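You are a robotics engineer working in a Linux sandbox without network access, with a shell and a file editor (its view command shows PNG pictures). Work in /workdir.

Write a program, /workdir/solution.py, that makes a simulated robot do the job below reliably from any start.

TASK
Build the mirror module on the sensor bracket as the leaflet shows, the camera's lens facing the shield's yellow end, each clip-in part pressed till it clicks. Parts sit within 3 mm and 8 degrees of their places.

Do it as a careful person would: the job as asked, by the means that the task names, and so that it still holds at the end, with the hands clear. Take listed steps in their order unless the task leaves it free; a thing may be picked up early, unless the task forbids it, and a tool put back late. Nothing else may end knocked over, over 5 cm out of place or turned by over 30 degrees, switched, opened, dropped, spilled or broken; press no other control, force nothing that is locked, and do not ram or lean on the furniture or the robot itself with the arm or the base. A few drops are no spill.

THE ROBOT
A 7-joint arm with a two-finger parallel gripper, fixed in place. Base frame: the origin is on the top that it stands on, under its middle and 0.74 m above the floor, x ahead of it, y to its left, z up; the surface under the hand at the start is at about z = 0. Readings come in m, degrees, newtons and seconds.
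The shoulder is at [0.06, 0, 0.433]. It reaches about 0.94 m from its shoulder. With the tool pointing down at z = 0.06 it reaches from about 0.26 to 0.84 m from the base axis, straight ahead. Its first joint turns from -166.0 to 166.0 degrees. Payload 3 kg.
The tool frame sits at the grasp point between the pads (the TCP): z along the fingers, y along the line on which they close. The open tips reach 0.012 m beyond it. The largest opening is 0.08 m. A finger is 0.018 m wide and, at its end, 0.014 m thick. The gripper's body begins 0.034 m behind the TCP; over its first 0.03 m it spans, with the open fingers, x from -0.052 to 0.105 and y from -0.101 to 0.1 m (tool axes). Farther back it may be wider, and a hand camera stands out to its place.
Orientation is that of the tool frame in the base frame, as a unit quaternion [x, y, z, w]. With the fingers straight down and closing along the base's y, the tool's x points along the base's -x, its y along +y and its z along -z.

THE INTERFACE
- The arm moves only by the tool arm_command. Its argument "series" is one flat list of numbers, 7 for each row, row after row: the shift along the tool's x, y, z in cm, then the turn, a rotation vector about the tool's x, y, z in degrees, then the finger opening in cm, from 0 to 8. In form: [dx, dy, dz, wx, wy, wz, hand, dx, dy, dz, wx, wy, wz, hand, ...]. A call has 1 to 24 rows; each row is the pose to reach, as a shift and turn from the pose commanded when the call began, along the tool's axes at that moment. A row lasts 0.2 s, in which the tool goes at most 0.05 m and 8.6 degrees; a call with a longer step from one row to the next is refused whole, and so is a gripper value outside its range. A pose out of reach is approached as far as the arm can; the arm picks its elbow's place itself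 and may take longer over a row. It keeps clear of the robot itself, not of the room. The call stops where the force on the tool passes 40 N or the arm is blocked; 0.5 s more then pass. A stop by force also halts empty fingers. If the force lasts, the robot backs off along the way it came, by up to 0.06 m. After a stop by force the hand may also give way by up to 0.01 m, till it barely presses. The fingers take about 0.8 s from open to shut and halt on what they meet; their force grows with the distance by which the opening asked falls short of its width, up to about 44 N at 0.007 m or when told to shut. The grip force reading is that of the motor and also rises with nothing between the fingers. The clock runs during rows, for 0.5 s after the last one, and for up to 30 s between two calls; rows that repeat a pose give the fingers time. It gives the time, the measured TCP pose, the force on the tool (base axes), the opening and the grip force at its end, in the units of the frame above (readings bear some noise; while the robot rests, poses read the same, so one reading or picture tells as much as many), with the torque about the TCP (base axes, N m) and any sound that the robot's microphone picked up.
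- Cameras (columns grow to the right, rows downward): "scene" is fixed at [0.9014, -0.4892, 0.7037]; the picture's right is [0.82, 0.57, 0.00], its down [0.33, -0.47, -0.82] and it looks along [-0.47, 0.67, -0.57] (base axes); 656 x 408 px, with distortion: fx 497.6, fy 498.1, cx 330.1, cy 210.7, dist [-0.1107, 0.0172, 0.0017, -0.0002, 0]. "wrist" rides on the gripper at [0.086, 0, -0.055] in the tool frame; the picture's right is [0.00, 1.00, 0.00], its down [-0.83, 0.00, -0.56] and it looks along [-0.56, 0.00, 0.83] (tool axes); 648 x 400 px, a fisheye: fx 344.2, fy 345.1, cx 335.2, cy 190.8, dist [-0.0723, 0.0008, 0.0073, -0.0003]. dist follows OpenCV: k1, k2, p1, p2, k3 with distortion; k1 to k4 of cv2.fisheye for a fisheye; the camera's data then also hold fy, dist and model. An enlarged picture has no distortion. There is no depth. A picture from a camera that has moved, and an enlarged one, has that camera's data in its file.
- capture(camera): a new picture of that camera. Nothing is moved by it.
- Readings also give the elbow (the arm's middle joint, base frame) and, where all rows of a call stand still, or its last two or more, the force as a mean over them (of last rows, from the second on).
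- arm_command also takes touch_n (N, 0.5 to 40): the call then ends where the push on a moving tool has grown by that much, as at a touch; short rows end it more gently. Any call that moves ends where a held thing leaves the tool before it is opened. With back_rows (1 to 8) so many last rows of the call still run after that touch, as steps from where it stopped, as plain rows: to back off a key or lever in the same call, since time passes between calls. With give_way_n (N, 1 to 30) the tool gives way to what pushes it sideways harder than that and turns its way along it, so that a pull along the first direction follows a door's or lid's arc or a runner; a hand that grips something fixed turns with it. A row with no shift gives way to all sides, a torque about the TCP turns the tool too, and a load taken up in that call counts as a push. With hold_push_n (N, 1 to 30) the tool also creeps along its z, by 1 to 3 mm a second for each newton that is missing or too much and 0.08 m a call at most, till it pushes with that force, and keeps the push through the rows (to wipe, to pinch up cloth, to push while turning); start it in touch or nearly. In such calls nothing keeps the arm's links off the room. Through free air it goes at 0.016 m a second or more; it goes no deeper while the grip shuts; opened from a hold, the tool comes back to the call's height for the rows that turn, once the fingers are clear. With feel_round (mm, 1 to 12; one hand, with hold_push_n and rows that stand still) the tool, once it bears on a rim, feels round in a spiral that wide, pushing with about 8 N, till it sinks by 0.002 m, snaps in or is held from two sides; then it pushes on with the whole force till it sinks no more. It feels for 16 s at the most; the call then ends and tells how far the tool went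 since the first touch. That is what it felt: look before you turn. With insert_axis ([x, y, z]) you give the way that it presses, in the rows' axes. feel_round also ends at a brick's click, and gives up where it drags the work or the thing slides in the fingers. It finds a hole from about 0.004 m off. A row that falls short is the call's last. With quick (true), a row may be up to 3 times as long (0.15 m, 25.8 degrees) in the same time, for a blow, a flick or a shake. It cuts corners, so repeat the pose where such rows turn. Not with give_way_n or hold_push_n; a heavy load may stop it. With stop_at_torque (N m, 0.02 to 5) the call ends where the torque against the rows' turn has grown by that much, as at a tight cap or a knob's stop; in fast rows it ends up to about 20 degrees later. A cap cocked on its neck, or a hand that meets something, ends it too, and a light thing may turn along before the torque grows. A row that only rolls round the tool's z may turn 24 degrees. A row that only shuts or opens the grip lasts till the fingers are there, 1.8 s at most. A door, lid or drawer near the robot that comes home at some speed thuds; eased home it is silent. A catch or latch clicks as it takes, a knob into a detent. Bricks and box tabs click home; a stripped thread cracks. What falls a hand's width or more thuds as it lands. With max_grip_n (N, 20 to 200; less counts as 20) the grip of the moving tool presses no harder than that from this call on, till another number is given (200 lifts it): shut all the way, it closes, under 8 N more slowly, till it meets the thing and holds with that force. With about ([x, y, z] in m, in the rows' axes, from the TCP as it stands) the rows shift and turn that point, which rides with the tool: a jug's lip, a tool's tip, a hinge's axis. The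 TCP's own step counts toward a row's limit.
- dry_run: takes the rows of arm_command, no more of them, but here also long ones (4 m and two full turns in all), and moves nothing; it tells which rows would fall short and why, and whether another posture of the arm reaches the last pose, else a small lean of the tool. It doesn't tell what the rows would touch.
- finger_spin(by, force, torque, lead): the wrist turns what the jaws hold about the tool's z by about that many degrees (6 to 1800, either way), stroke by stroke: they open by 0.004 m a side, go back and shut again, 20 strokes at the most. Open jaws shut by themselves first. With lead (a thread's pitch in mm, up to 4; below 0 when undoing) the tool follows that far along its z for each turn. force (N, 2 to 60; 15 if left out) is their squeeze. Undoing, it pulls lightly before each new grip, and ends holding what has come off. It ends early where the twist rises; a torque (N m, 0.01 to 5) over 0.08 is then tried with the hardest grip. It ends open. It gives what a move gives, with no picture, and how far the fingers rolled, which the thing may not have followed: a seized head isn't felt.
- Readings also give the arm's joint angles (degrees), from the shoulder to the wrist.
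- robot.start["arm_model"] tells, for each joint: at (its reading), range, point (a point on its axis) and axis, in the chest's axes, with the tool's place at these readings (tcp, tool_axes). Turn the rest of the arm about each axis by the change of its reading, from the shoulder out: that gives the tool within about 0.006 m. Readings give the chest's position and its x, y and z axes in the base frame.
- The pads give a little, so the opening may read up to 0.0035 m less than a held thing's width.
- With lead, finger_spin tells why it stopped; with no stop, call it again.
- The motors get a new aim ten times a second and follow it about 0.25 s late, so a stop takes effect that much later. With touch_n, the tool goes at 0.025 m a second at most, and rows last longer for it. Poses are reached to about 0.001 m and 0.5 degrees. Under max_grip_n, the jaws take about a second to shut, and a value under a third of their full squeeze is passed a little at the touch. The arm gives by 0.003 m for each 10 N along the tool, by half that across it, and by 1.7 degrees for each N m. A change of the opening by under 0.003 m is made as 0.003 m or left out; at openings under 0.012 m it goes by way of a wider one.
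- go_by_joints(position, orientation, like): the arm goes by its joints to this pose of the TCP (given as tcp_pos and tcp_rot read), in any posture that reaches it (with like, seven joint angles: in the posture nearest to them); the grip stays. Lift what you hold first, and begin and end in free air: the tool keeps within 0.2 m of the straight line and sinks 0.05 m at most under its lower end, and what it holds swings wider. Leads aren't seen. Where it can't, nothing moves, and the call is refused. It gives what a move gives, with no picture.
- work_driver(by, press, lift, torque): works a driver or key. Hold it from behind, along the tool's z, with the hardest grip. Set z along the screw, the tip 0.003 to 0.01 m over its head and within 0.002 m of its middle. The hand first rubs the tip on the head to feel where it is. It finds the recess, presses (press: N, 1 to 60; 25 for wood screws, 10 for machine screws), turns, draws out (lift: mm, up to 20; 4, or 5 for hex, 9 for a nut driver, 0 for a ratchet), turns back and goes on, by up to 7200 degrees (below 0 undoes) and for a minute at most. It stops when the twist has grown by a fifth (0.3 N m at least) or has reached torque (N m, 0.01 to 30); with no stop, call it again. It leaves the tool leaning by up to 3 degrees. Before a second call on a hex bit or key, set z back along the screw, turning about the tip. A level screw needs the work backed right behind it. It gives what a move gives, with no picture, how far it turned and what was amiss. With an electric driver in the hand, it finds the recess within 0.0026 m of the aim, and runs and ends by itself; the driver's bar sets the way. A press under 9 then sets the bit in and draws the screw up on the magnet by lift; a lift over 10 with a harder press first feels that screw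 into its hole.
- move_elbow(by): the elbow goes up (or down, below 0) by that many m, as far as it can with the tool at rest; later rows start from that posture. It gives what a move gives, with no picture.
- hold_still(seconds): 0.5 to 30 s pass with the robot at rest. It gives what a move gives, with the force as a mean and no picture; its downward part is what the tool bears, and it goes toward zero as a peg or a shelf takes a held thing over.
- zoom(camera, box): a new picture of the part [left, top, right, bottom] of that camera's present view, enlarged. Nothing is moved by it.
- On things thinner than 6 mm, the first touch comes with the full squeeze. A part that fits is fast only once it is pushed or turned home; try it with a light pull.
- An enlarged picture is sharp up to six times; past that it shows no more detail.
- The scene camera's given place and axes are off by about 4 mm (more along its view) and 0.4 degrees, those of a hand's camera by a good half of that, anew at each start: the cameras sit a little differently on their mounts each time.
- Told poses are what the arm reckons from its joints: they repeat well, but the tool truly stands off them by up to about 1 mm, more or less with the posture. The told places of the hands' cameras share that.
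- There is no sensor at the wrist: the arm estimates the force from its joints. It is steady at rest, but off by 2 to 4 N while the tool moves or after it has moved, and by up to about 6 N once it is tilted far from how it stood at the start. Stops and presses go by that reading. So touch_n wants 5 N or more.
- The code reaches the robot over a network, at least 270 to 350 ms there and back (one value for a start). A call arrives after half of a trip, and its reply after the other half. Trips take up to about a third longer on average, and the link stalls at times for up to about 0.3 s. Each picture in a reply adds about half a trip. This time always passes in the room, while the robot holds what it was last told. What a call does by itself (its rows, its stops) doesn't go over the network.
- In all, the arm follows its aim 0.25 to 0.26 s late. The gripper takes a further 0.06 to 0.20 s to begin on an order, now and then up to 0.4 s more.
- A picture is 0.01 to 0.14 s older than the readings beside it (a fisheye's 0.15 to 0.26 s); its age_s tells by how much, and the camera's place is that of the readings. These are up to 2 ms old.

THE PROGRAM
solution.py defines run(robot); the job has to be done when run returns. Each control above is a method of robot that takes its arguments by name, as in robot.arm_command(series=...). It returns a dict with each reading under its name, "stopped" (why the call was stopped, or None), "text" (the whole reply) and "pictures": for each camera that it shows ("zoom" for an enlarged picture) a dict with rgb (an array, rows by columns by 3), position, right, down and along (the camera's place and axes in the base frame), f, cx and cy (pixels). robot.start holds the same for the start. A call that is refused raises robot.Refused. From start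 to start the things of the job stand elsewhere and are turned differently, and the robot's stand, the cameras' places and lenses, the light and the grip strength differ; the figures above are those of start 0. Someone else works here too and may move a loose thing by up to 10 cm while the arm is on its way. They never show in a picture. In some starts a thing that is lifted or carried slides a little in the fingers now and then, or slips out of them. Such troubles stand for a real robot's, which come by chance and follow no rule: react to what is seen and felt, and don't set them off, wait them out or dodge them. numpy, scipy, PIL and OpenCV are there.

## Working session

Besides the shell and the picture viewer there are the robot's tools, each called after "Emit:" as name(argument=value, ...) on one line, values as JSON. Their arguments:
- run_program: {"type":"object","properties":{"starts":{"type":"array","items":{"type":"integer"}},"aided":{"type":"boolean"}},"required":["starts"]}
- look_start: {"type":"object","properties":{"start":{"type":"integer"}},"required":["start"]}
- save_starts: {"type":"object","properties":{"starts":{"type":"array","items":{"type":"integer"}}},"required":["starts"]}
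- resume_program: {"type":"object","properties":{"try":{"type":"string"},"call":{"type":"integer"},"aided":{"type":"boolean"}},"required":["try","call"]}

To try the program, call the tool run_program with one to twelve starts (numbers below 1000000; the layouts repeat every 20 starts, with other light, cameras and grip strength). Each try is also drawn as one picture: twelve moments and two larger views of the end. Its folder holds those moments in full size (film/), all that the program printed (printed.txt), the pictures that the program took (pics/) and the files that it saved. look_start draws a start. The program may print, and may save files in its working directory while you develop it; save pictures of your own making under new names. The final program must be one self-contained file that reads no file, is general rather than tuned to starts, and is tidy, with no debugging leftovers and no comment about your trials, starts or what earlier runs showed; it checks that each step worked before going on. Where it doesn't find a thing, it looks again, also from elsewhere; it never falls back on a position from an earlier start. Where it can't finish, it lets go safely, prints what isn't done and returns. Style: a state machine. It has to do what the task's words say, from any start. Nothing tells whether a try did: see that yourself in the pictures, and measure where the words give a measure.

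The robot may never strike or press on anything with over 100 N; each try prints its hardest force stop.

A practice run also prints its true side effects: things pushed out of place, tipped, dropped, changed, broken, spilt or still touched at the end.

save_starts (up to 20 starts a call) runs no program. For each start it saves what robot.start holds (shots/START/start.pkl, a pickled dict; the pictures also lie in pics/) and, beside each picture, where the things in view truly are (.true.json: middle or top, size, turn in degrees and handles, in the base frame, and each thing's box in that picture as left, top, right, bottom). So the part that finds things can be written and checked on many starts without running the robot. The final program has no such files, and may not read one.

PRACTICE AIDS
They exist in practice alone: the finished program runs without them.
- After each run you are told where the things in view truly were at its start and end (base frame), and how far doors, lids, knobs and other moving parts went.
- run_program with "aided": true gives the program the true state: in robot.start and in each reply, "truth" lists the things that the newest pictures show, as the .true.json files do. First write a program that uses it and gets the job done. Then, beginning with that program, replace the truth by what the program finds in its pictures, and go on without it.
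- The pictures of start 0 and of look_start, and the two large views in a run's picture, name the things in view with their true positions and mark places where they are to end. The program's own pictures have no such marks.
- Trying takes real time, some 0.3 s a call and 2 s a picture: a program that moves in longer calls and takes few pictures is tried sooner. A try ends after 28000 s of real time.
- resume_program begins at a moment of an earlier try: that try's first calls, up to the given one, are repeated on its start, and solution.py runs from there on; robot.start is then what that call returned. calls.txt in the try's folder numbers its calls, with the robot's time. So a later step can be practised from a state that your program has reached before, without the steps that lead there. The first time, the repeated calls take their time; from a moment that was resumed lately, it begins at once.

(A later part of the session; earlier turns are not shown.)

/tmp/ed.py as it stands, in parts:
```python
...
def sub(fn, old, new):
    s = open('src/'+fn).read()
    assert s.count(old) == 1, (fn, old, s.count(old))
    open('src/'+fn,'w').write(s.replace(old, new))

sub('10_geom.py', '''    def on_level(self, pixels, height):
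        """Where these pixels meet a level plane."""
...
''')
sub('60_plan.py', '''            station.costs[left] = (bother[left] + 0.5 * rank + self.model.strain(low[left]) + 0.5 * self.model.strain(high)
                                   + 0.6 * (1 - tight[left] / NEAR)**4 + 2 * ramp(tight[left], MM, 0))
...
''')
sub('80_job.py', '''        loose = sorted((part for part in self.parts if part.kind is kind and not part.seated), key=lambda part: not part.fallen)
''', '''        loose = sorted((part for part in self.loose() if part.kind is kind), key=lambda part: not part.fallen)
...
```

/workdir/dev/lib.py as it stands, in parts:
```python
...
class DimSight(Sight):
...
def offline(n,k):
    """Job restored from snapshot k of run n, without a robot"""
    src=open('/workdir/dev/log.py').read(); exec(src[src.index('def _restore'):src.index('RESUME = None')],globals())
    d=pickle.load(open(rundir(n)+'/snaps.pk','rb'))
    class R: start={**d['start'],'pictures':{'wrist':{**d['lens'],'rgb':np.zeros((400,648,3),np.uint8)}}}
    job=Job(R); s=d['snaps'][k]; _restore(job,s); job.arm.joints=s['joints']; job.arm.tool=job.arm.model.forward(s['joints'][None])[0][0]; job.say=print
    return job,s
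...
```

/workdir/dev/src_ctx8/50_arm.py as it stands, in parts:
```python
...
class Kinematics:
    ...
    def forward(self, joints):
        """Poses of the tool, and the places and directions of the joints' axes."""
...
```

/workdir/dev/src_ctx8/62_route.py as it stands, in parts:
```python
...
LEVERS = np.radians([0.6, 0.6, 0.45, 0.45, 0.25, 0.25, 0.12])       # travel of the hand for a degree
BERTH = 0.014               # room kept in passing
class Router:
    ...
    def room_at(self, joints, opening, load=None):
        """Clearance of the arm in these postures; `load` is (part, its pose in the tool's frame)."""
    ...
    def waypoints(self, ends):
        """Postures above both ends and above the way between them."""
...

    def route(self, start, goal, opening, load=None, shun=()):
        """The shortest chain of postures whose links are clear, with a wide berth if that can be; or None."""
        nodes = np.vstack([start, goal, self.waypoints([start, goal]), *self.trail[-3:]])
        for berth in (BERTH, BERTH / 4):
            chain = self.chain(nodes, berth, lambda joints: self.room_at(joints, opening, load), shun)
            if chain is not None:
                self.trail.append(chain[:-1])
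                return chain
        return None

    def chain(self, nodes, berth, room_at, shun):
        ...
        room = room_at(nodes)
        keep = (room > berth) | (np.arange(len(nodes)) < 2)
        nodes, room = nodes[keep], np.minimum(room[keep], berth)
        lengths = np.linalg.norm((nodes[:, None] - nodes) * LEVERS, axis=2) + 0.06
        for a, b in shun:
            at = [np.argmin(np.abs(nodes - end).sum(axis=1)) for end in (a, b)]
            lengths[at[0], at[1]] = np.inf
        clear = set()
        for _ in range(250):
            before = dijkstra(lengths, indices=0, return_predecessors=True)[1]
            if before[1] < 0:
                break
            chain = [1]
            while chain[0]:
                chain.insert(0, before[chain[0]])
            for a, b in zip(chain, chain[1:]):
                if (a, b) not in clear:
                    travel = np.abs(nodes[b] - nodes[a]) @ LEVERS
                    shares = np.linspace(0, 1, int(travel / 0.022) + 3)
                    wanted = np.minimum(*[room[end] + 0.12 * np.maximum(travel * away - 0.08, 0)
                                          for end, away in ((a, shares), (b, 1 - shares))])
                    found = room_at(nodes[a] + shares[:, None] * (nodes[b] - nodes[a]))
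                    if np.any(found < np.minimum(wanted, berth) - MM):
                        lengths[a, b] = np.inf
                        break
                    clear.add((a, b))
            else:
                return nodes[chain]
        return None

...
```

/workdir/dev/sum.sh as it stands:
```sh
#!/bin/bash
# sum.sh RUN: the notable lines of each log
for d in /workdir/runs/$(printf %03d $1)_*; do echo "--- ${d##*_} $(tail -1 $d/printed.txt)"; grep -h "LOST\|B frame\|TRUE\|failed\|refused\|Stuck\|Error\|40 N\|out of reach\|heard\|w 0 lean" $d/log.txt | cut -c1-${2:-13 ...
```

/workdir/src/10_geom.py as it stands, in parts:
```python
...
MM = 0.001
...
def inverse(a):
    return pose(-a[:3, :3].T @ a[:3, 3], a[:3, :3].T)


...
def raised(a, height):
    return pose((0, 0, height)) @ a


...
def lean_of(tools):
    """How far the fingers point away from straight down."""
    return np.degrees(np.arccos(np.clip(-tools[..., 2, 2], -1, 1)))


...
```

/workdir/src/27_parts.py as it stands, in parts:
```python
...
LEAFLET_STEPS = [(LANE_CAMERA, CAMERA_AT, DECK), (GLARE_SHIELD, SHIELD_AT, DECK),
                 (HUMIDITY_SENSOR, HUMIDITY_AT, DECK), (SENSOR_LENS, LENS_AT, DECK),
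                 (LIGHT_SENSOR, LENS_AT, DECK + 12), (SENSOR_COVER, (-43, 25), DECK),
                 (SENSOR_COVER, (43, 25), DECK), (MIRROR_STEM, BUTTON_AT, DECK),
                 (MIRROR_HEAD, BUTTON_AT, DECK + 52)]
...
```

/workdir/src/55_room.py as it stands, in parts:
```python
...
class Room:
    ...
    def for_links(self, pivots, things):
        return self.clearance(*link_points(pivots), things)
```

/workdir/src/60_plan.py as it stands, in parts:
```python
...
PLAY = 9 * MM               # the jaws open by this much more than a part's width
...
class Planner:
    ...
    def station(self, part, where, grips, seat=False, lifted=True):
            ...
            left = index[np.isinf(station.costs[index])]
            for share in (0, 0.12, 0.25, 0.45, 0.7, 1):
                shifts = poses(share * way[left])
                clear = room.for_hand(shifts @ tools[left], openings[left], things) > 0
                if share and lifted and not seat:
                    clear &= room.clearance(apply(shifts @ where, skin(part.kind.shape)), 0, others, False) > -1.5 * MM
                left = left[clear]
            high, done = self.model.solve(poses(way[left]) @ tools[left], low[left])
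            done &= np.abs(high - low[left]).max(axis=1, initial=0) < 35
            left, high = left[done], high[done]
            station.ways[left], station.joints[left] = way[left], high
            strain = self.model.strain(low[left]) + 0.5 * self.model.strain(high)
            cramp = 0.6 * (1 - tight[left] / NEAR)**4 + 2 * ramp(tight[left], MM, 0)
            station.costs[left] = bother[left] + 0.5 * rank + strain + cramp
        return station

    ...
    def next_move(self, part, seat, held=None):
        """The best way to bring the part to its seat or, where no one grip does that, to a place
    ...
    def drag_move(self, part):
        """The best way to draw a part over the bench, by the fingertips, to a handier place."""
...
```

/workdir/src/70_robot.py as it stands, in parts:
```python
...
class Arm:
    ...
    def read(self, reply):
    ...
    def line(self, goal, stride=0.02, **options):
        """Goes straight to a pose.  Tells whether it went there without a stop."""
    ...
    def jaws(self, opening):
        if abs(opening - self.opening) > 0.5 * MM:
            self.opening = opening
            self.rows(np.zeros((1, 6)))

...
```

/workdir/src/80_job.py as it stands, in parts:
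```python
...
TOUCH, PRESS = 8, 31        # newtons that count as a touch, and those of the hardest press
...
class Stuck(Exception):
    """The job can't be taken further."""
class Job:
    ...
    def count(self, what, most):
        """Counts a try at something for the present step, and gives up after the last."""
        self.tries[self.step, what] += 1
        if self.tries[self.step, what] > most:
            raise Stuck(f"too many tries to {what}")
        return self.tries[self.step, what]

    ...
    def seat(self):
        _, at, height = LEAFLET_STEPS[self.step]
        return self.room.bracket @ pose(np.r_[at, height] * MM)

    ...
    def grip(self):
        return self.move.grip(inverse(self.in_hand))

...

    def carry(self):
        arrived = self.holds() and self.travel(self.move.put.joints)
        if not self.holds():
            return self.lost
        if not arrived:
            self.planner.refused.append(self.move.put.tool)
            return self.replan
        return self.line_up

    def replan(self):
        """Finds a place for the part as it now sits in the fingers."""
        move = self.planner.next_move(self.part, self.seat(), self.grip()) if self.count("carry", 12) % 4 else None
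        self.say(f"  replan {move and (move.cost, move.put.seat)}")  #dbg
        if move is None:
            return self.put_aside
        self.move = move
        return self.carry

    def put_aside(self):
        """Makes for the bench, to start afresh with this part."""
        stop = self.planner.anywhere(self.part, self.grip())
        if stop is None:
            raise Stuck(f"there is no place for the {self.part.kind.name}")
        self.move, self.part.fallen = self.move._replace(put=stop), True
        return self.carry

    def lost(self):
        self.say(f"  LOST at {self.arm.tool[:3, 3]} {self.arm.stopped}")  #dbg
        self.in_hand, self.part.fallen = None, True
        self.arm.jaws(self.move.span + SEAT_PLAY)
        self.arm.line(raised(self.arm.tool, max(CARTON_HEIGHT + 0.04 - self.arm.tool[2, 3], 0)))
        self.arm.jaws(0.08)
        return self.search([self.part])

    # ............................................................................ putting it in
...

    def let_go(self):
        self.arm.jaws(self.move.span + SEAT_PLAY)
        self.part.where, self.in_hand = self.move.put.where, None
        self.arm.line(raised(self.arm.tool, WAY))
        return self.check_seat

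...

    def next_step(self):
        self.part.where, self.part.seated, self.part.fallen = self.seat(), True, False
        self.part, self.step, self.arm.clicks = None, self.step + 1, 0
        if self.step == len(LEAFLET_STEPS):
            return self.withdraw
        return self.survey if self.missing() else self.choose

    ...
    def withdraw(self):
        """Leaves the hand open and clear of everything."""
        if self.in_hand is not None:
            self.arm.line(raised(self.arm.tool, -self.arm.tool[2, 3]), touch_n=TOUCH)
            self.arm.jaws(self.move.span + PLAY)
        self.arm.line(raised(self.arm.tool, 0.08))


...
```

```bash
cd /workdir; dev/sum.sh 34 130 6; tail -90 runs/034_start69/log.txt | cut -c1-170
```

```text
--- start60 step 9
 407 == sensor cover: cost 0.0 w 0 lean 0 > 0 seat False tilt 0 > 0
--- start61 step 9
--- start62 step 9
      [564] heard: pop
--- start63 step 9
 146   in B frame [-0.04  0.06  0.09] from 0.140 to 0.045 call 72
 146   LOST at [0.4  0.33 0.09] stopped in row 2: the held thing left the tool; the commanded pose is now the measured one
 504   in B frame [ 0.1  -0.22  0.09] from 0.071 to 0.070 call 249
 504   LOST at [0.54 0.06 0.09] the held thing left the tool; the commanded pose is now the measured one
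 552   in B frame [ 0.15 -0.24  0.06] from 0.069 to 0.053 call 273
 552   LOST at [0.59 0.03 0.06] stopped in row 6: the held thing left the tool; the commanded pose is now the measured one
--- start64 step 9
      [601] heard: pop
--- start65 step 9
 476   grasp failed stopped in row 4: the force on the tool changed by as much as was asked; the commanded pose now lies on the ro
--- start66 step 9
 194   in B frame [ 0.05 -0.2   0.08] from 0.055 to 0.192 call 97
 194   LOST at [0.49 0.08 0.08] stopped in row 4: the held thing left the tool; the commanded pose is now the measured one
 586 == mirror head: cost 0.6 w 0 lean 24 > 24 seat False tilt 0 > 0
--- start67 step 9
--- start68 step 9
  94   in B frame [ 0.03 -0.15  0.09] from 0.064 to 0.173 call 51
  94   LOST at [0.47 0.12 0.09] stopped in row 4: the held thing left the tool; the commanded pose is now the measured one
--- start69 step 6
 283   in B frame [0.09 0.05 0.12] from 0.315 to 0.079 call 140
 283   LOST at [0.53 0.33 0.12] the held thing left the tool; the commanded pose is now the measured one
 335 == light sensor: cost 0.0 w 0 lean 0 > 0 seat False tilt 180 > 180
    raise Stuck(f"too many tries to {what}")
<run_path>.Stuck: too many tries to carry
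 375 == light sensor: cost 13.9 w 40 lean 24 > 54 seat False tilt 180 > 102
 391   look [0.86, 0.86] 0.86
 391     moved [ 0.66 -0.13  0.01] 0.0
 400   grasp off [-0.27 -0.5  -0.28] width 38.7
 412   in hand 0.72 [0.08 0.34 0.35] [-0.45  0.13  0.23] snap 15
 417   set down [ 0.38  0.44 -0.3 ] [0.  2.3 1.5]
 421   -- examine snap 16 call 198
 437   examine light sensor [0.54 0.06 0.02] r 0.03 views 3 share 0.74 [0.55 0.06 0.02] tilt 90
 437 -- snap 17 call 208
 437 == light sensor: cost 6.3 w 40 lean 30 > 36 seat False tilt 90 > 24
 451   look [0.74, 0.74] 0.74
 451     moved [-0.76 -1.25 -0.15] 0.3
 460   grasp off [-0.32 -0.13  0.13] width 38.7
 473   in hand 0.96 [-0.13  0.38  0.09] [ 0.13 -0.37  0.  ] snap 18
 478   set down [ 0.75  0.66 -0.14] [-0.4 -0.4  0.3]
 481   -- examine snap 19 call 225
 501   examine light sensor [0.54 0.06 0.02] r 0.03 views 3 share 0.76 [0.55 0.06 0.01] tilt 0
 501 -- snap 20 call 236
 501 == light sensor: cost 0.7 w 40 lean 0 > 0 seat True tilt 0 > 0
 509   look [0.85, 0.85] 0.85
 509     moved [-0.15  0.27  0.3 ] 0.0
 518   grasp off [-0.41  0.14  0.2 ] width 38.4
 528   in hand 0.83 [ 0.42  0.36 -0.  ] [-0.07  0.33 -0.08] snap 21
 528   seat 0.72 [-0.4   0.08  0.07] [-0.06  0.02 -0.07]
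 534   over [ 0.32 -0.22  7.53] [ 0.01  0.08 -0.18]
 536   press [0.42 0.08 1.63] [ 0.4 -0.8  2.9] 0
 538   press [0.52 0.28 1.43] [-1.7 -2.  10.3] 0
 540   press [0.52 0.38 1.33] [-1.5 -2.  13.9] 0
 542   press [-0.38  0.08  0.63] [-4.1 -4.1 18. ] 1
 549   seat 0.80 [-0.28  0.17  0.07] [-0.07  0.03 -0.01]
 549   check 0.85 [ 0.09 -0.    0.44] [-0.49 -0.08  0.12]
 549 -- snap 22 call 258
 549 == sensor cover: cost 8.5 w 56 lean 60 > 60 seat False tilt 0 > 0
 554    NO ROUTE snap 23
 554 -- snap 24 call 259
 554 == sensor cover: cost 0.0 w 56 lean 0 > 0 seat True tilt 0 > 0
 560   look [0.92, 0.92, 0.14, 0.92, 0.14] 0.92
 560     moved [-0.23 -1.21  0.2 ] 0.0
 569   grasp off [0.06 0.01 0.4 ] width 55.5
 580   in hand 0.82 [0.18 0.38 1.5 ] [0.15 0.02 0.05] snap 25
 580   seat 0.70 [-0.1   0.46 -0.23] [-0.03 -0.04 -0.01]
 586   over [-0.22  0.35  8.43] [ 0.17  0.21 -0.03]
 587   press [-0.72 -0.35  4.63] [ 0.5  0.8 -0.6] 0
 589   press [-0.42 -0.25  1.63] [-2.2 -2.1  1.9] 0
 591   press [-0.52 -0.35  1.43] [-2.6 -2.4 10.8] 0
 593   press [-0.52 -0.25  1.33] [-4.  -3.9 16. ] 0
 596   press [-0.92 -0.75  0.23] [-5.1 -5.6 19.3] 1
 602   seat 0.71 [-0.57  0.15 -0.05] [-0.15 -0.16  0.02]
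 602   check 0.81 [-0.18 -0.17  0.11] [-0.19 -0.03 -0.01]
 602 -- snap 26 call 282
 602 == sensor cover: cost 9.4 w 56 lean 60 > 60 seat False tilt 0 > 0
 615   look [0.86, 0.86, 0.14, 0.86, 0.14] 0.86
 615     moved [-0.12 -0.52 -0.43] 0.1
 624   grasp off [ 0.62 -0.23 -0.59] width 55.8
 626    NO ROUTE snap 27
 626   replan (np.float64(4.977815759944473), np.False_)
 626    NO ROUTE snap 28
 626   replan (np.float64(5.015482503768336), np.False_)
 626    NO ROUTE snap 29
 626   replan (np.float64(5.015553740231291), np.False_)
 626    NO ROUTE snap 30
 626   replan None
 626    NO ROUTE snap 31
 626   replan (np.float64(4.7613925877490555), np.False_)
 626    NO ROUTE snap 32
 626   replan (np.float64(4.7710764669560035), np.False_)
 626    NO ROUTE snap 33
 626   replan (np.float64(4.771102879063408), np.False_)
 626    NO ROUTE snap 34
 626   replan None
 626    NO ROUTE snap 35
 626   replan (np.float64(4.812024151803313), np.False_)
 626    NO ROUTE snap 36
 626   replan (np.float64(4.812111261770232), np.False_)
 626    NO ROUTE snap 37
 626   replan (np.float64(4.869205092038998), np.False_)
 626    NO ROUTE snap 38
 626   replan None
 626    NO ROUTE snap 39
 626 Traceback (most recent call last):
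  File "solution.py", line 1844, in run
    state = state()
  File "solution.py", line 2220, in replan
    move = self.planner.next_move(self.part, self.seat(), self.grip()) if self.count("carry", 12) % 4 else None
                                                                          ~~~~~~~~~~^^^^^^^^^^^^^
  File "solution.py", line 1867, in count
    raise Stuck(f"too many tries to {what}")
<run_path>.Stuck: too many tries to carry

 626    NO ROUTE snap 40
```

View /workdir/runs/034_start69/film.png

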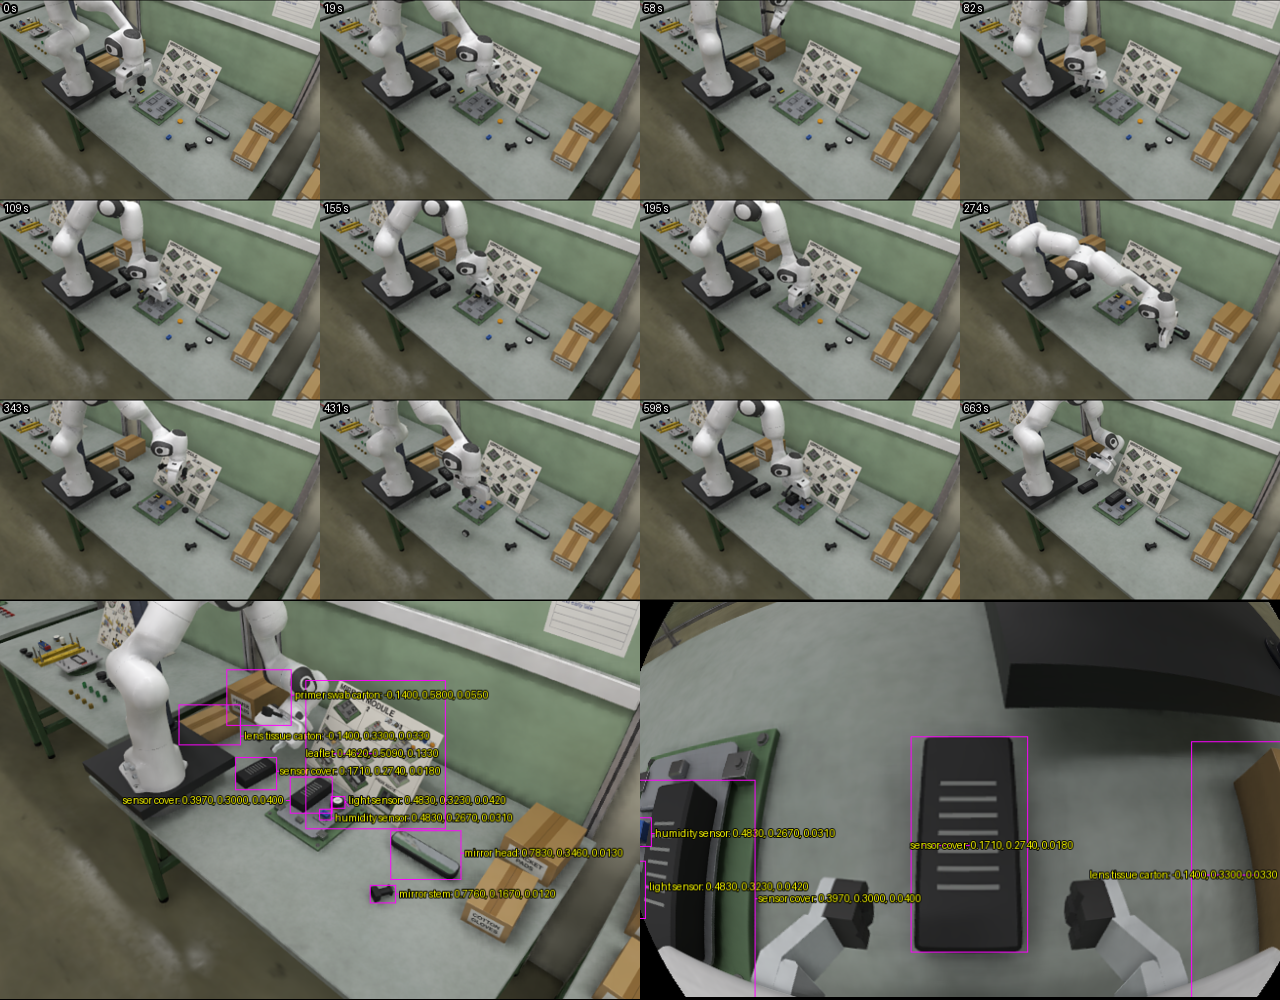

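```bash
cd /workdir; cat dev/t31.py; sed -n '/def offline/,/^def /p' dev/lib.py; grep -c "NO ROUTE" runs/03[124]_*/log.txt | grep -v ":0"
```

```text
exec(open('/workdir/dev/lib.py').read())
for a in sys.argv[1:]:
    n,k=a.split(':'); job,s=offline(n,int(k)); R=job.router
    load=None if s['in_hand'] is None else (job.part,s['in_hand'])
    print(a,s['joints'],s['goal'],'room',R.room_at(np.array([s['joints'],s['goal']]),s['opening'],load),job.arm.tool[:3,3],lean_of(job.arm.tool),s['opening'])
    tools,piv,_=job.arm.model.forward(s['joints'][None])
    for t in job.room.things():
        h,l=job.room.clearance(*hand_points(tools,s['opening']),[t],False)[0],job.room.clearance(*link_points(piv),[t],False)[0]
        if min(h,l)<0.019: print('   near',t[1][:3,3],h,l)
    print('   bench',job.room.for_hand(tools,s['opening'],[]),job.room.for_links(piv,[]))
    ch=R.route(s['joints'],s['goal'],s['opening'],load); print(ch)
    if ch is not None: print(job.arm.model.forward(ch)[0][:,:3,3])
def offline(n,k):
    """Job restored from snapshot k of run n, without a robot"""
    src=open('/workdir/dev/log.py').read(); exec(src[src.index('def _restore'):src.index('RESUME = None')],globals())
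    d=pickle.load(open(rundir(n)+'/snaps.pk','rb'))
    class R: start={**d['start'],'pictures':{'wrist':{**d['lens'],'rgb':np.zeros((400,648,3),np.uint8)}}}
    job=Job(R); s=d['snaps'][k]; _restore(job,s); job.arm.joints=s['joints']; job.arm.tool=job.arm.model.forward(s['joints'][None])[0][0]; job.say=print
    return job,s
def pic_at(n,t,kind='zoom'):
runs/031_start41/log.txt:2
runs/031_start42/log.txt:1
runs/031_start47/log.txt:1
runs/031_start49/log.txt:1
runs/032_start50/log.txt:1
runs/032_start54/log.txt:2
runs/032_start56/log.txt:3
runs/034_start63/log.txt:1
runs/034_start69/log.txt:16
```

```bash
cd /workdir; export OMP_NUM_THREADS=1; python3 dev/t31.py 34.69:23 34.69:27 2>&1 | cut -c1-200; grep -n "NO ROUTE" runs/03[124]_*/log.txt | grep -v start69
```

```text
34.69:23 [ 37.9  31.4  -0.5 128.8   0.2  19.6  37.7] [ 78.214  45.493  -2.799 119.387  -7.586  74.696  -4.571] room [ 0.02 -0.01] [0.483 0.322 0.12 ] 0.28085901662648943 0.065
   bench [0.02] [0.02]
None
34.69:27 [ 78.   47.5  -2.3 115.6  -7.4  76.6  -4.6] [ 23.555  77.37  -11.035  54.011 -14.921 103.308 -25.363] room [-0.01   0.019] [0.175 0.329 0.063] 60.09090924823495 0
   near [0.461 0.511 0.   ] 0.004955001925044732 -0.009728871918518983
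   bench [0.02] [0.02]
None
runs/031_start41/log.txt:70: 191    NO ROUTE snap 5
runs/031_start41/log.txt:98: 292    NO ROUTE snap 11
runs/031_start42/log.txt:65: 205    NO ROUTE snap 5
runs/031_start47/log.txt:114: 446    NO ROUTE snap 16
runs/031_start49/log.txt:118: 347    NO ROUTE snap 12
runs/032_start50/log.txt:36: 102    NO ROUTE snap 1
runs/032_start54/log.txt:82: 265    NO ROUTE snap 7
runs/032_start54/log.txt:169: 620    NO ROUTE snap 25
runs/032_start56/log.txt:48: 178    NO ROUTE snap 3
runs/032_start56/log.txt:162: 588    NO ROUTE snap 23
runs/032_start56/log.txt:182: 690    NO ROUTE snap 29
runs/034_start63/log.txt:146: 504    NO ROUTE snap 19
```

```bash
cd /workdir; export OMP_NUM_THREADS=1; python3 dev/t31.py 31.41:5 31.41:11 31.42:5 31.47:16 31.49:12 32.50:1 32.54:7 32.54:25 32.56:3 32.56:23 32.56:29 34.63:19 2>&1 | grep -v "^ \[\|^\[\[" | cut -c1-230; for f in 031_start41:70 031_start41:98 031_start42:65 031_start47:114 032_start50:36 032_start54:82 032_start56:48 032_start56:162 032_start56:182; do n=${f##*:}; echo "-- $f"; sed -n "$((n-2)),$((n+1))p" runs/${f%%:*}/log.txt | cut -c1-150; done
```

```text
31.41:5 [ -29.4   36.5    0.2  122.6   -0.6   20.7 -125.1] [ -18.056   29.064    0.009  135.915    0.004   15.025 -152.586] room [0.02 0.02] [ 0.546 -0.272  0.102] 0.22858289591708106 0
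   bench [0.02] [0.02]
31.41:11 [ -14.8   33.6    0.2  127.7    0.1   18.7 -123.3] [ -12.582   32.021    0.009  130.256    0.003   17.727 -147.111] room [0.02 0.02] [ 0.576 -0.134  0.106] 0.1368761538211128 0
   bench [0.02] [0.02]
31.42:5 [-11.5  25.2   0.6 136.   -0.2  18.8 -74.1] [-11.531  22.612  -0.003 151.32   -0.      6.059 -56.888] room [0.02 0.02] [ 0.55  -0.093  0.14 ] 0.19269832492339456 0
   bench [0.02] [0.02]
31.47:16 [ 11.2  46.9  -0.2 103.1   0.8  29.9  88. ] [ 37.382  33.022   0.01  128.068  -0.002  18.908  37.237] room [0.02 0.02] [0.687 0.122 0.091] 0.26779976041851156 0
   bench [0.02] [0.02]
31.49:12 [ 30.4  33.7   5.4 121.4   6.5  35.1  29.1] [ 78.222  45.499  -2.862 119.371  -7.749  74.682  -4.671] room [ 0.02  -0.006] [0.484 0.321 0.119] 11.971566100882598 0.065
   bench [0.02] [0.02]
None
32.50:1 [ 26.4  24.3   9.9 149.4   3.3   3.4 -62.3] [ 27.384  24.351  10.578 148.98    7.605   3.448 -60.71 ] room [0.02 0.02] [0.4   0.263 0.115] 5.329229832171744 0
   bench [0.02] [0.02]
32.54:7 [ -61.    34.7   -0.3  124.3    0.3   21.1 -151.6] [ -61.424   34.686   -0.002  124.387    0.01    20.921 -151.409] room [0.02 0.02] [ 0.324 -0.483  0.11 ] 0.12319735956594888 0
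   bench [0.02] [0.02]
32.54:25 [-74.3  53.2   1.8  88.1   3.3  33.8 -35.1] [ -76.862   22.391    3.41   131.294    5.415   43.762 -167.973] room [0.02 0.02] [ 0.276 -0.679  0.11 ] 5.935042343241454 0
   bench [0.02] [0.02]
32.56:3 [-68.8  27.2 -12.9 105.4 -16.1  65.4 -44.1] [-45.211  34.813   7.141 127.339   8.337  27.349  33.596] room [0.02  0.017] [ 0.1   -0.583  0.269] 26.220205251352763 0
   bench [0.02] [0.02]
32.56:23 [ -64.9   29.4   12.8  138.3   20.8   30.1 -110.4] [-36.74   76.717  -0.008  52.056   0.004 111.222  -0.003] room [0.02  0.009] [ 0.344 -0.307  0.094] 22.62782311360522 0
   bench [0.02] [0.02]
32.56:29 [ -43.8   46.     3.8   96.7    6.8   78.3 -146.9] [ -36.731   53.332   -0.006   89.4      0.007   79.264 -180.   ] room [0.02 0.02] [ 0.472 -0.311  0.127] 41.85550717750639 0
   bench [0.02] [0.02]
34.63:19 [   5.3   32.7    0.9  137.2   -3.6    7.3 -170.1] [   6.888   32.617   -0.003  137.451   -0.011    6.939 -180.011] room [0.02 0.02] [0.543 0.058 0.089] 2.825670366414098 0
   bench [0.02] [0.02]
-- 031_start41:70
 187   grasp off [-0.31  0.1  -0.22] width 17.3
      [191] stopped: the held thing left the tool; the commanded pose is now the measured one
 191    NO ROUTE snap 5
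 191   in B frame [ 0.14 -0.08  0.1 ] from 0.159 to 0.134 call 99
-- 031_start41:98
 285   grasp off [-0.52  0.17  0.16] width 29.3
      [292] stopped: the held thing left the tool; the commanded pose is now the measured one
 292    NO ROUTE snap 11
 292   in B frame [0.06 0.04 0.11] from 0.132 to 0.070 call 151
-- 031_start42:65
      [205] heard: thud
      [205] stopped: the held thing left the tool; the commanded pose is now the measured one
 205    NO ROUTE snap 5
 205   in B frame [0.12 0.05 0.14] from 0.261 to 0.134 call 105
-- 031_start47:114
 442   grasp off [ 0.52 -0.21  0.54] width 29.6
      [446] stopped: the held thing left the tool; the commanded pose is now the measured one
 446    NO ROUTE snap 16
 446   in B frame [ 0.25 -0.15  0.09] from 0.090 to 0.290 call 207
-- 032_start50:36
  94   grasp off [-0.26 -0.81 -0.51] width 35.2
      [102] stopped: the held thing left the tool; the commanded pose is now the measured one
 102    NO ROUTE snap 1
 102   in B frame [-0.04 -0.01  0.12] from 0.223 to 0.070 call 50
-- 032_start54:82
 253   grasp off [ 0.39  0.3  -0.56] width 29.2
      [265] stopped: the held thing left the tool; the commanded pose is now the measured one
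 265    NO ROUTE snap 7
 265   in B frame [0.04 0.05 0.11] from 0.199 to 0.070 call 125
-- 032_start56:48
      [178] heard: thud
      [178] stopped: the held thing left the tool; the commanded pose is now the measured one
 178    NO ROUTE snap 3
 178   in B frame [ 0.54 -0.18  0.27] from 0.528 to 0.532 call 82
-- 032_start56:162
 583   grasp off [-0.23  0.44 -0.79] width 17.2
      [588] stopped: the held thing left the tool; the commanded pose is now the measured one
 588    NO ROUTE snap 23
 588   in B frame [0.27 0.07 0.09] from 0.076 to 0.119 call 285
-- 032_start56:182
 680   grasp off [-0.62  0.07 -0.03] width 17.2
      [690] stopped: the held thing left the tool; the commanded pose is now the measured one
 690    NO ROUTE snap 29
 690   in B frame [0.27 0.19 0.13] from 0.116 to 0.097 call 331
```

```bash
cd /workdir; export OMP_NUM_THREADS=1; cat > /tmp/ed3.py <<'EOF'
exec(open('/tmp/ed.py').read().split("sub('10_geom.py'")[0])
sub('60_plan.py', '''            done &= np.abs(high - low[left]).max(axis=1, initial=0) < 35
''', '''            done &= np.abs(high - low[left]).max(axis=1, initial=0) < 35
            done &= room.for_links(self.model.forward(high)[1], others) > 0
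''')
sub('62_route.py', '''    def route(self, start, goal, opening, load=None, shun=()):
        """The shortest chain of postures whose links are clear, with a wide berth if that can be; or None."""
        nodes = np.vstack([start, goal, self.waypoints([start, goal]), *self.trail[-3:]])
        for berth in (BERTH, BERTH / 4):
            chain = self.chain(nodes, berth, lambda joints: self.room_at(joints, opening, load), shun)
''', '''    def sidesteps(self, ends):
        """Postures strewn round both ends, for a way out of a corner."""
        steps = np.random.default_rng(0).normal(size=(90, 7)) * np.repeat([4, 8, 14], 30)[:, None]
        return np.clip(np.vstack([end + steps for end in ends]), self.model.low, self.model.high)

    def route(self, start, goal, opening, load=None, shun=()):
        """The shortest chain of postures whose links are clear, with a wide berth if that can be; or None."""
        plain = np.vstack([start, goal, self.waypoints([start, goal]), *self.trail[-3:]])
        winding = np.vstack([plain, self.sidesteps([start, goal])])
        for nodes, berth in ((plain, BERTH), (plain, BERTH / 4), (winding, BERTH / 4)):
            chain = self.chain(nodes, berth, lambda joints: self.room_at(joints, opening, load), shun)
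''')
EOF
python3 /tmp/ed3.py; cat > dev/t38.py <<'EOF'
exec(open('/workdir/dev/lib.py').read())
import time
for a in sys.argv[1:]:
    n,k=a.split(':'); job,s=offline(n,int(k)); R=job.router
    kind=LEAFLET_STEPS[job.step][0]; job.room.floor=1.5*MM
    for part in [p for p in job.parts if p.kind is kind and not p.seated]:
        t=time.time(); m=job.planner.next_move(part, job.seat())
        if m is None:
            m=job.planner.drag_move(part); print('drag', m is not None)
        if m is None: continue
        print(a, part.where[:2,3], f'cost {m.cost:.1f} lean {lean_of(m.pick.tool):.0f} > {lean_of(m.put.tool):.0f}', m.pick.way, m.pick.joints, m.put.seat, round(time.time()-t,1))
        t=time.time(); ch=R.route(s['joints'],m.pick.joints,m.span+PLAY); print(' in', ch is not None and len(ch), round(time.time()-t,1))
        if m.width:
            t=time.time(); ch=R.route(m.pick.joints,m.put.joints,m.width,(part,inverse(m.pick.tool)@m.pick.where)); print(' out', ch is not None and len(ch), round(time.time()-t,1))
EOF
python3 dev/t38.py 34.69:22 34.69:26; time python3 dev/t31.py 34.69:23 34.69:27 2>&1 | cut -c1-200
```

```text
drag True
34.69:22 [0.167 0.215] cost 1.4 lean 32 > 32 [0.011 0.035 0.059] [ 67.356  18.813  -1.253 154.015  -4.369  39.114  -1.796] False 2.4
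 in 2 0.0
34.69:22 [0.055 0.362] cost 0.0 lean 0 > 0 [-0.   -0.    0.07] [ 90.841  22.757   0.001 158.237  -0.009  -0.994 -78.041] True 0.6
 in 2 0.0
 out 2 0.0
drag True
34.69:26 [0.167 0.215] cost 1.4 lean 32 > 32 [0.011 0.035 0.059] [ 67.356  18.813  -1.253 154.015  -4.369  39.114  -1.796] False 2.6
 in 2 0.0
34.69:23 [ 37.9  31.4  -0.5 128.8   0.2  19.6  37.7] [ 78.214  45.493  -2.799 119.387  -7.586  74.696  -4.571] room [ 0.02 -0.01] [0.483 0.322 0.12 ] 0.28085901662648943 0.065
   bench [0.02] [0.02]
[[ 37.9    31.4    -0.5   128.8     0.2    19.6    37.7  ]
 [ 77.024  43.373  -3.744 126.653  -7.785  75.042 -10.52 ]
 [ 83.68   42.832  -1.393 123.     -7.21   71.722  -8.258]
 [ 78.214  45.493  -2.799 119.387  -7.586  74.696  -4.571]]
[[0.483 0.322 0.12 ]
 [0.173 0.255 0.077]
 [0.128 0.317 0.072]
 [0.174 0.313 0.067]]
34.69:27 [ 78.   47.5  -2.3 115.6  -7.4  76.6  -4.6] [ 23.555  77.37  -11.035  54.011 -14.921 103.308 -25.363] room [-0.01   0.019] [0.175 0.329 0.063] 60.09090924823495 0
   near [0.461 0.511 0.   ] 0.004955001925044732 -0.009728871918518983
   bench [0.02] [0.02]
None
real	0m7.270s
user	0m7.157s
sys	0m0.031s
```

```bash
cd /workdir; export OMP_NUM_THREADS=1; cat > /tmp/t.py <<'EOF'
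exec(open('/workdir/dev/lib.py').read())
import time
job,s=offline('34.69',27); R=job.router
load=(job.part,s['in_hand']); start,goal=s['joints'],s['goal']
ra=lambda j:R.room_at(j,0.056,load)
print(s['opening'], ra(np.array([start,goal])))
w=R.waypoints([start,goal]); print(len(w),ra(w).round(3))
st=R.sidesteps([start,goal]); r=ra(st); print((r[:90]>BERTH/4).sum(), (r[90:]>BERTH/4).sum())
for n in st[:90][r[:90]>BERTH/4]:
    sh=np.linspace(0,1,12); print((n-start).round(0), (ra(start+sh[:,None]*(n-start))*1000).round(0))
sh=np.linspace(0,1,30); print((ra(start+sh[:,None]*(goal-start))*1000).round(0))
nodes=np.vstack([start,goal,w,st])
t=time.time(); print(R.chain(nodes,BERTH/4,ra,()), time.time()-t)
EOF
python3 /tmp/t.py 2>&1 | cut -c1-200
```

```text
0 [-0.01   0.019]
36 [-0.01  -0.013 -0.023  0.004 -0.006 -0.023  0.02   0.02  -0.003  0.02   0.02   0.02   0.02   0.02   0.02   0.02   0.02   0.02   0.02   0.02  -0.04  -0.016 -0.012  0.011
  0.02   0.02   0.02   0.02   0.02   0.019  0.02   0.02   0.02   0.02   0.02   0.02 ]
17 56
[ 4.  0.  8.  1. -3. -2. -4.] [-10.  -2.  -0.   1.   2.   3.   5.   6.   7.   7.   8.   9.]
[ 5.  3.  3.  0. -6. -1. -3.] [-10.  -4.  -2.  -1.  -0.   1.   2.   4.   5.   6.   7.   9.]
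[ 1.  2.  1.  2.  1. -1. -8.] [-10.  -7.  -4.  -2.  -2.  -1.   0.   1.   2.   3.   4.   4.]
[19. -6. -4. -9. -3. -0.  6.] [-10.  -1.   4.   5.  -2.  -4.   1.  10.  16.  20.  15.   5.]
[  5.   4. -30.   2.  -0.  -1.  -5.] [-10. -32. -30. -22. -14.  -5.   4.   5.  -6.  -2.   5.  11.]
[ -2.   2. -12.   5.  -2.   3.  -3.] [-10. -22. -29. -23. -16.  -9.  -1.   6.  14.  13.  11.  13.]
[  3.  -9.  10. -14.  -8.   2.  12.] [-10.  -3.  -3.   0.  -8. -16. -11.  -6.  -3.   5.  13.  10.]
[  2.   7.   8. -11.  16.   8.  -3.] [-10.  -1.  -5.   2.   9.   8.   7.  18.  20.  20.  19.   5.]
[-3.  6. 11. -9. -5.  8.  6.] [-10.  -3.  -5.  -3.   3.   8.   6.   2.  -2.   1.   8.  11.]
[-2. -5.  4.  1. 13. -9.  3.] [-10.  -6.  -3.   0.   3.   6.   6.   7.   8.   8.   9.  10.]
[  4.  -3.   5. -12.  17. -11.   7.] [-10.  -3.  -5.  -2.  -3. -11. -11.  -4.   4.  12.  16.  14.]
[-24.  -6.   1.  -4.   6.   8.  -1.] [-10. -26. -37. -34. -30. -25. -20. -14.  -8.  -1.   7.  15.]
[ -5. -35. -12.  -3.  21.   2.  20.] [-10. -25. -40. -41. -36. -29. -20.  -9.  18.  20.  20.  20.]
[ -6.  -4. -55.   6.   8.  25.  -7.] [-10. -23.   1.  20.  18.  20.  20.  20.  20.  20.  20.  20.]
[  9. -19.   5.  18.   6. -24. -10.] [-10.   1.   5.  10.  14.  18.  20.  20.  20.  20.  14.  12.]
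[  6. -17.   2.  -4. -27.  13.  -5.] [-10.  -7.  -4.  -3.  -5.  -5.  -4.  -4.  -6.  -7.  -6.   5.]
[-34. -17.   7.  22.  25.   1.  13.] [-10. -25. -18. -16. -18. -15. -19. -11.  -4.   4.  10.  19.]
[-10. -30. -51. -56. -59. -60. -61. -61. -60. -57. -54. -49. -44. -37. -30. -21. -12.  -7.  -2.  -7.   0.   3.  -1.   1.  17.  20.  20.  20.  20.  19.]
None 4.4678754806518555
```

```bash
cd /workdir; export OMP_NUM_THREADS=1; cat > /tmp/ed4.py <<'EOF'
exec(open('/tmp/ed.py').read().split("sub('10_geom.py'")[0])
sub('62_route.py', '''                        lengths[a, b] = np.inf
                        break
''', '''                        lengths[a, b] = np.inf
                        lengths[a] += 0.01          # other ways from there are likely to be barred as well
                        break
''')
sub('62_route.py', "for _ in range(250):", "for _ in range(600):")
EOF
python3 /tmp/ed4.py; python3 /tmp/t.py 2>&1 | tail -6| cut -c1-200;  time python3 dev/t31.py 34.69:23 34.69:27 34.69:30 2>&1 | cut -c1-200
```

```text
[ -6.  -4. -55.   6.   8.  25.  -7.] [-10. -23.   1.  20.  18.  20.  20.  20.  20.  20.  20.  20.]
[  9. -19.   5.  18.   6. -24. -10.] [-10.   1.   5.  10.  14.  18.  20.  20.  20.  20.  14.  12.]
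[  6. -17.   2.  -4. -27.  13.  -5.] [-10.  -7.  -4.  -3.  -5.  -5.  -4.  -4.  -6.  -7.  -6.   5.]
[-34. -17.   7.  22.  25.   1.  13.] [-10. -25. -18. -16. -18. -15. -19. -11.  -4.   4.  10.  19.]
[-10. -30. -51. -56. -59. -60. -61. -61. -60. -57. -54. -49. -44. -37. -30. -21. -12.  -7.  -2.  -7.   0.   3.  -1.   1.  17.  20.  20.  20.  20.  19.]
None 8.766221046447754
34.69:23 [ 37.9  31.4  -0.5 128.8   0.2  19.6  37.7] [ 78.214  45.493  -2.799 119.387  -7.586  74.696  -4.571] room [ 0.02 -0.01] [0.483 0.322 0.12 ] 0.28085901662648943 0.065
   bench [0.02] [0.02]
[[ 37.9    31.4    -0.5   128.8     0.2    19.6    37.7  ]
 [ 77.024  43.373  -3.744 126.653  -7.785  75.042 -10.52 ]
 [ 83.68   42.832  -1.393 123.     -7.21   71.722  -8.258]
 [ 78.214  45.493  -2.799 119.387  -7.586  74.696  -4.571]]
[[0.483 0.322 0.12 ]
 [0.173 0.255 0.077]
 [0.128 0.317 0.072]
 [0.174 0.313 0.067]]
34.69:27 [ 78.   47.5  -2.3 115.6  -7.4  76.6  -4.6] [ 23.555  77.37  -11.035  54.011 -14.921 103.308 -25.363] room [-0.01   0.019] [0.175 0.329 0.063] 60.09090924823495 0
   near [0.461 0.511 0.   ] 0.004955001925044732 -0.009728871918518983
   bench [0.02] [0.02]
None
34.69:30 [ 78.   47.5  -2.3 115.6  -7.4  76.6  -4.6] [-50.147  54.738  21.603 107.936  35.142  61.813  29.576] room [-0.01  0.02] [0.175 0.329 0.063] 60.09090924823495 0
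   near [0.461 0.511 0.   ] 0.004955001925044732 -0.009728871918518983
   bench [0.02] [0.02]
[[ 78.     47.5    -2.3   115.6    -7.4    76.6    -4.6  ]
 [ 87.311  28.762   2.758 133.701  -1.049  52.938 -14.795]
 [ 38.233  24.392   6.235 122.201   6.746  88.464   6.874]
 [-50.147  54.738  21.603 107.936  35.142  61.813  29.576]]
[[ 0.175  0.329  0.063]
 [ 0.057  0.371  0.11 ]
 [ 0.302  0.28   0.224]
 [ 0.545 -0.116  0.063]]
real	0m18.301s
user	0m18.243s
sys	0m0.052s
```

```bash
cd /workdir; export OMP_NUM_THREADS=1; cat > /tmp/t.py <<'EOF'
exec(open('/workdir/dev/lib.py').read())
import time
job,s=offline('34.69',27); R=job.router
load=(job.part,s['in_hand']); start,goal=s['joints'],s['goal']
ra=lambda j:R.room_at(j,0.056,load)
nodes=np.vstack([start,goal,R.waypoints([start,goal]),R.sidesteps([start,goal])]); room=ra(nodes); berth=BERTH/4
keep=(room>berth)|(np.arange(len(nodes))<2); nodes,room=nodes[keep],np.minimum(room[keep],berth)
def ok(a,b):
    travel = np.abs(nodes[b] - nodes[a]) @ LEVERS
    shares = np.linspace(0, 1, int(travel / 0.022) + 3)
    wanted = np.minimum(*[room[end] + 0.12 * np.maximum(travel * away - 0.08, 0) for end, away in ((a, shares), (b, 1 - shares))])
    found = ra(nodes[a] + shares[:, None] * (nodes[b] - nodes[a]))
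    return not np.any(found < np.minimum(wanted, berth) - MM)
A=[k for k in range(2,len(nodes)) if ok(0,k)]; B=[k for k in range(2,len(nodes)) if ok(k,1)]
print(len(nodes),A,B)
for a in A: print(a,[k for k in range(1,len(nodes)) if k!=a and ok(a,k)])
EOF
python3 /tmp/t.py 2>&1 | cut -c1-250
```

```text
102 [29, 30, 31, 36, 38, 43] [5, 6, 7, 8, 9, 10, 11, 12, 13, 14, 15, 16, 17, 18, 19, 20, 21, 22, 23, 24, 25, 26, 27, 28, 40, 41, 42, 46, 47, 48, 49, 50, 51, 52, 53, 54, 55, 56, 57, 58, 59, 60, 61, 62, 63, 64, 65, 66, 67, 68, 69, 70, 71, 72, 73, 74, 7
29 [3, 4, 5, 6, 7, 30, 31, 32, 35, 36, 37, 38, 39, 43]
30 [29, 31, 32, 35, 36, 37, 38, 39, 43]
31 [29, 30, 36, 38, 43]
36 [3, 4, 5, 6, 7, 29, 30, 31, 32, 35, 37, 38, 39, 43]
38 [3, 5, 6, 29, 30, 31, 36, 43]
43 [3, 4, 5, 6, 7, 15, 20, 28, 29, 30, 31, 32, 35, 36, 37, 38, 39, 44]
```

```bash
cd /workdir; export OMP_NUM_THREADS=1; cat > /tmp/ed5.py <<'EOF'
exec(open('/tmp/ed.py').read().split("sub('10_geom.py'")[0])
sub('62_route.py', '''                        lengths[a] += 0.01          # other ways from there are likely to be barred as well
''', '')
sub('62_route.py', '''        """Postures strewn round both ends, for a way out of a corner."""
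        steps = np.random.default_rng(0).normal(size=(90, 7)) * np.repeat([4, 8, 14], 30)[:, None]
        return np.clip(np.vstack([end + steps for end in ends]), self.model.low, self.model.high)
''', '''        """Postures strewn round these, for a way out of a corner."""
        steps = np.random.default_rng(0).normal(size=(90, 7)) * np.repeat([4, 8, 14], 30)[:, None]
        return np.clip((ends[:, None] + steps).reshape(-1, 7), self.model.low, self.model.high)
''')
sub('62_route.py', '''        plain = np.vstack([start, goal, self.waypoints([start, goal]), *self.trail[-3:]])
        winding = np.vstack([plain, self.sidesteps([start, goal])])
''', '''        ends = np.array([start, goal])
        plain = np.vstack([ends, self.waypoints(ends), *self.trail[-3:]])
        winding = np.vstack([plain, self.sidesteps(ends[self.room_at(ends, opening, load) < BERTH])])
''')
EOF
python3 /tmp/ed5.py; time python3 dev/t31.py 34.69:23 34.69:27 34.69:28 34.69:29 34.69:30 34.69:31 2>&1 | grep -v "near\|bench"| cut -c1-200
```

```text
34.69:23 [ 37.9  31.4  -0.5 128.8   0.2  19.6  37.7] [ 78.214  45.493  -2.799 119.387  -7.586  74.696  -4.571] room [ 0.02 -0.01] [0.483 0.322 0.12 ] 0.28085901662648943 0.065
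[[ 37.9    31.4    -0.5   128.8     0.2    19.6    37.7  ]
 [ 77.024  43.373  -3.744 126.653  -7.785  75.042 -10.52 ]
 [ 83.68   42.832  -1.393 123.     -7.21   71.722  -8.258]
 [ 78.214  45.493  -2.799 119.387  -7.586  74.696  -4.571]]
[[0.483 0.322 0.12 ]
 [0.173 0.255 0.077]
 [0.128 0.317 0.072]
 [0.174 0.313 0.067]]
34.69:27 [ 78.   47.5  -2.3 115.6  -7.4  76.6  -4.6] [ 23.555  77.37  -11.035  54.011 -14.921 103.308 -25.363] room [-0.01   0.019] [0.175 0.329 0.063] 60.09090924823495 0
[[ 78.     47.5    -2.3   115.6    -7.4    76.6    -4.6  ]
 [ 81.74   47.696   5.71  116.354  -9.933  75.09   -8.965]
 [ 78.604  23.734  -2.796 121.23   -7.857  94.614  -6.669]
 [ 41.041  54.945  -9.251  81.51  -13.832  99.497 -20.664]
 [ 23.555  77.37  -11.035  54.011 -14.921 103.308 -25.363]]
[[0.175 0.329 0.063]
 [0.09  0.344 0.057]
 [0.179 0.34  0.243]
 [0.53  0.227 0.154]
 [0.626 0.081 0.064]]
34.69:28 [ 78.   47.5  -2.3 115.6  -7.4  76.6  -4.6] [-23.639  77.374  11.037  54.01   14.916 103.306  25.36 ] room [-0.01  0.02] [0.175 0.329 0.063] 60.09090924823495 0
[[ 78.     47.5    -2.3   115.6    -7.4    76.6    -4.6  ]
 [ 81.74   47.696   5.71  116.354  -9.933  75.09   -8.965]
 [ 78.604  23.734  -2.796 121.23   -7.857  94.614  -6.669]
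 [-23.639  77.374  11.037  54.01   14.916 103.306  25.36 ]]
[[ 0.175  0.329  0.063]
 [ 0.09   0.344  0.057]
 [ 0.179  0.34   0.243]
 [ 0.626 -0.082  0.064]]
34.69:29 [ 78.   47.5  -2.3 115.6  -7.4  76.6  -4.6] [ 50.048  54.729 -21.586 107.932 -35.156  61.826 -29.572] room [-0.01   0.017] [0.175 0.329 0.063] 60.09090924823495 0
[[ 78.     47.5    -2.3   115.6    -7.4    76.6    -4.6  ]
 [ 81.74   47.696   5.71  116.354  -9.933  75.09   -8.965]
 [ 78.604  23.734  -2.796 121.23   -7.857  94.614  -6.669]
 [ 50.048  54.729 -21.586 107.932 -35.156  61.826 -29.572]]
[[0.175 0.329 0.063]
 [0.09  0.344 0.057]
 [0.179 0.34  0.243]
 [0.545 0.115 0.063]]
34.69:30 [ 78.   47.5  -2.3 115.6  -7.4  76.6  -4.6] [-50.147  54.738  21.603 107.936  35.142  61.813  29.576] room [-0.01  0.02] [0.175 0.329 0.063] 60.09090924823495 0
[[ 78.     47.5    -2.3   115.6    -7.4    76.6    -4.6  ]
 [ 81.74   47.696   5.71  116.354  -9.933  75.09   -8.965]
 [ 78.604  23.734  -2.796 121.23   -7.857  94.614  -6.669]
 [-50.147  54.738  21.603 107.936  35.142  61.813  29.576]]
[[ 0.175  0.329  0.063]
 [ 0.09   0.344  0.057]
 [ 0.179  0.34   0.243]
 [ 0.545 -0.116  0.063]]
34.69:31 [ 78.   47.5  -2.3 115.6  -7.4  76.6  -4.6] [ -0.057  18.215   0.014 136.648  -0.009  25.139   0.006] room [-0.01  0.02] [0.175 0.329 0.063] 60.09090924823495 0
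[[ 78.     47.5    -2.3   115.6    -7.4    76.6    -4.6  ]
 [ 76.342  42.852   1.95  116.312   5.353  67.836  -1.7  ]
 [ 78.665  22.233  -2.745 123.766  -7.822  93.604  -6.411]
 [ -0.057  18.215   0.014 136.648  -0.009  25.139   0.006]]
[[ 0.175  0.329  0.063]
 [ 0.122  0.394  0.074]
 [ 0.175  0.329  0.243]
 [ 0.563 -0.001  0.188]]
real	0m8.397s
user	0m8.339s
sys	0m0.054s
```

```bash
cd /workdir; export OMP_NUM_THREADS=1; cat > /tmp/ed6.py <<'EOF'
exec(open('/tmp/ed.py').read().split("sub('10_geom.py'")[0])
sub('80_job.py', '''        move = self.planner.next_move(self.part, self.seat(), self.grip()) if self.count("carry", 12) % 4 else None
''', '''        tries = self.count("carry", 18)
        move = self.planner.next_move(self.part, self.seat(), self.grip()) if tries % 4 else None
''')
sub('80_job.py', '''        if move is None:
            return self.put_aside
        self.move = move
''', '''        if move is None:
            return self.put_aside if tries % 8 else self.lower
        self.move = move
''')
sub('80_job.py', '''        if stop is None:
            raise Stuck(f"there is no place for the {self.part.kind.name}")
        self.move, self.part.fallen = self.move._replace(put=stop), True
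        return self.carry

    def lost(self):
''', '''        if stop is None:
            return self.lower
        self.move, self.part.fallen = self.move._replace(put=stop), True
        return self.carry

    def lower(self):
        """Sets a part that can't be taken anywhere down where it is."""
        self.arm.line(raised(self.arm.tool, -self.arm.tool[2, 3]), touch_n=TOUCH)
        return self.lost

    def lost(self):
        """Clears the place where a part has left the fingers, and has it looked for."""
''')
sub('80_job.py', '''            self.arm.line(raised(self.arm.tool, -self.arm.tool[2, 3]), touch_n=TOUCH)
            self.arm.jaws(self.move.span + PLAY)
        self.arm.line(raised(self.arm.tool, 0.08))
''', '''            self.lower()
            self.arm.jaws(self.move.span + PLAY)
        self.arm.line(raised(self.arm.tool, 0.08))
''')
sub('80_job.py', '''    def carry(self):
''', '''    def carry(self):
        """Takes the part over its place; the opening tells whether it is still held."""
''')
sub('80_job.py', '''    def let_go(self):
''', '''    def let_go(self):
        """Leaves the part in its seat."""
''')
sub('80_job.py', '''    def next_step(self):
''', '''    def next_step(self):
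        """Counts the part as fitted."""
''')
EOF
python3 /tmp/ed6.py; dev/final.sh; python3 dev/lint.py; dev/build.sh dev/log.py
```

```text
2383 solution.py
2501 solution.py
```

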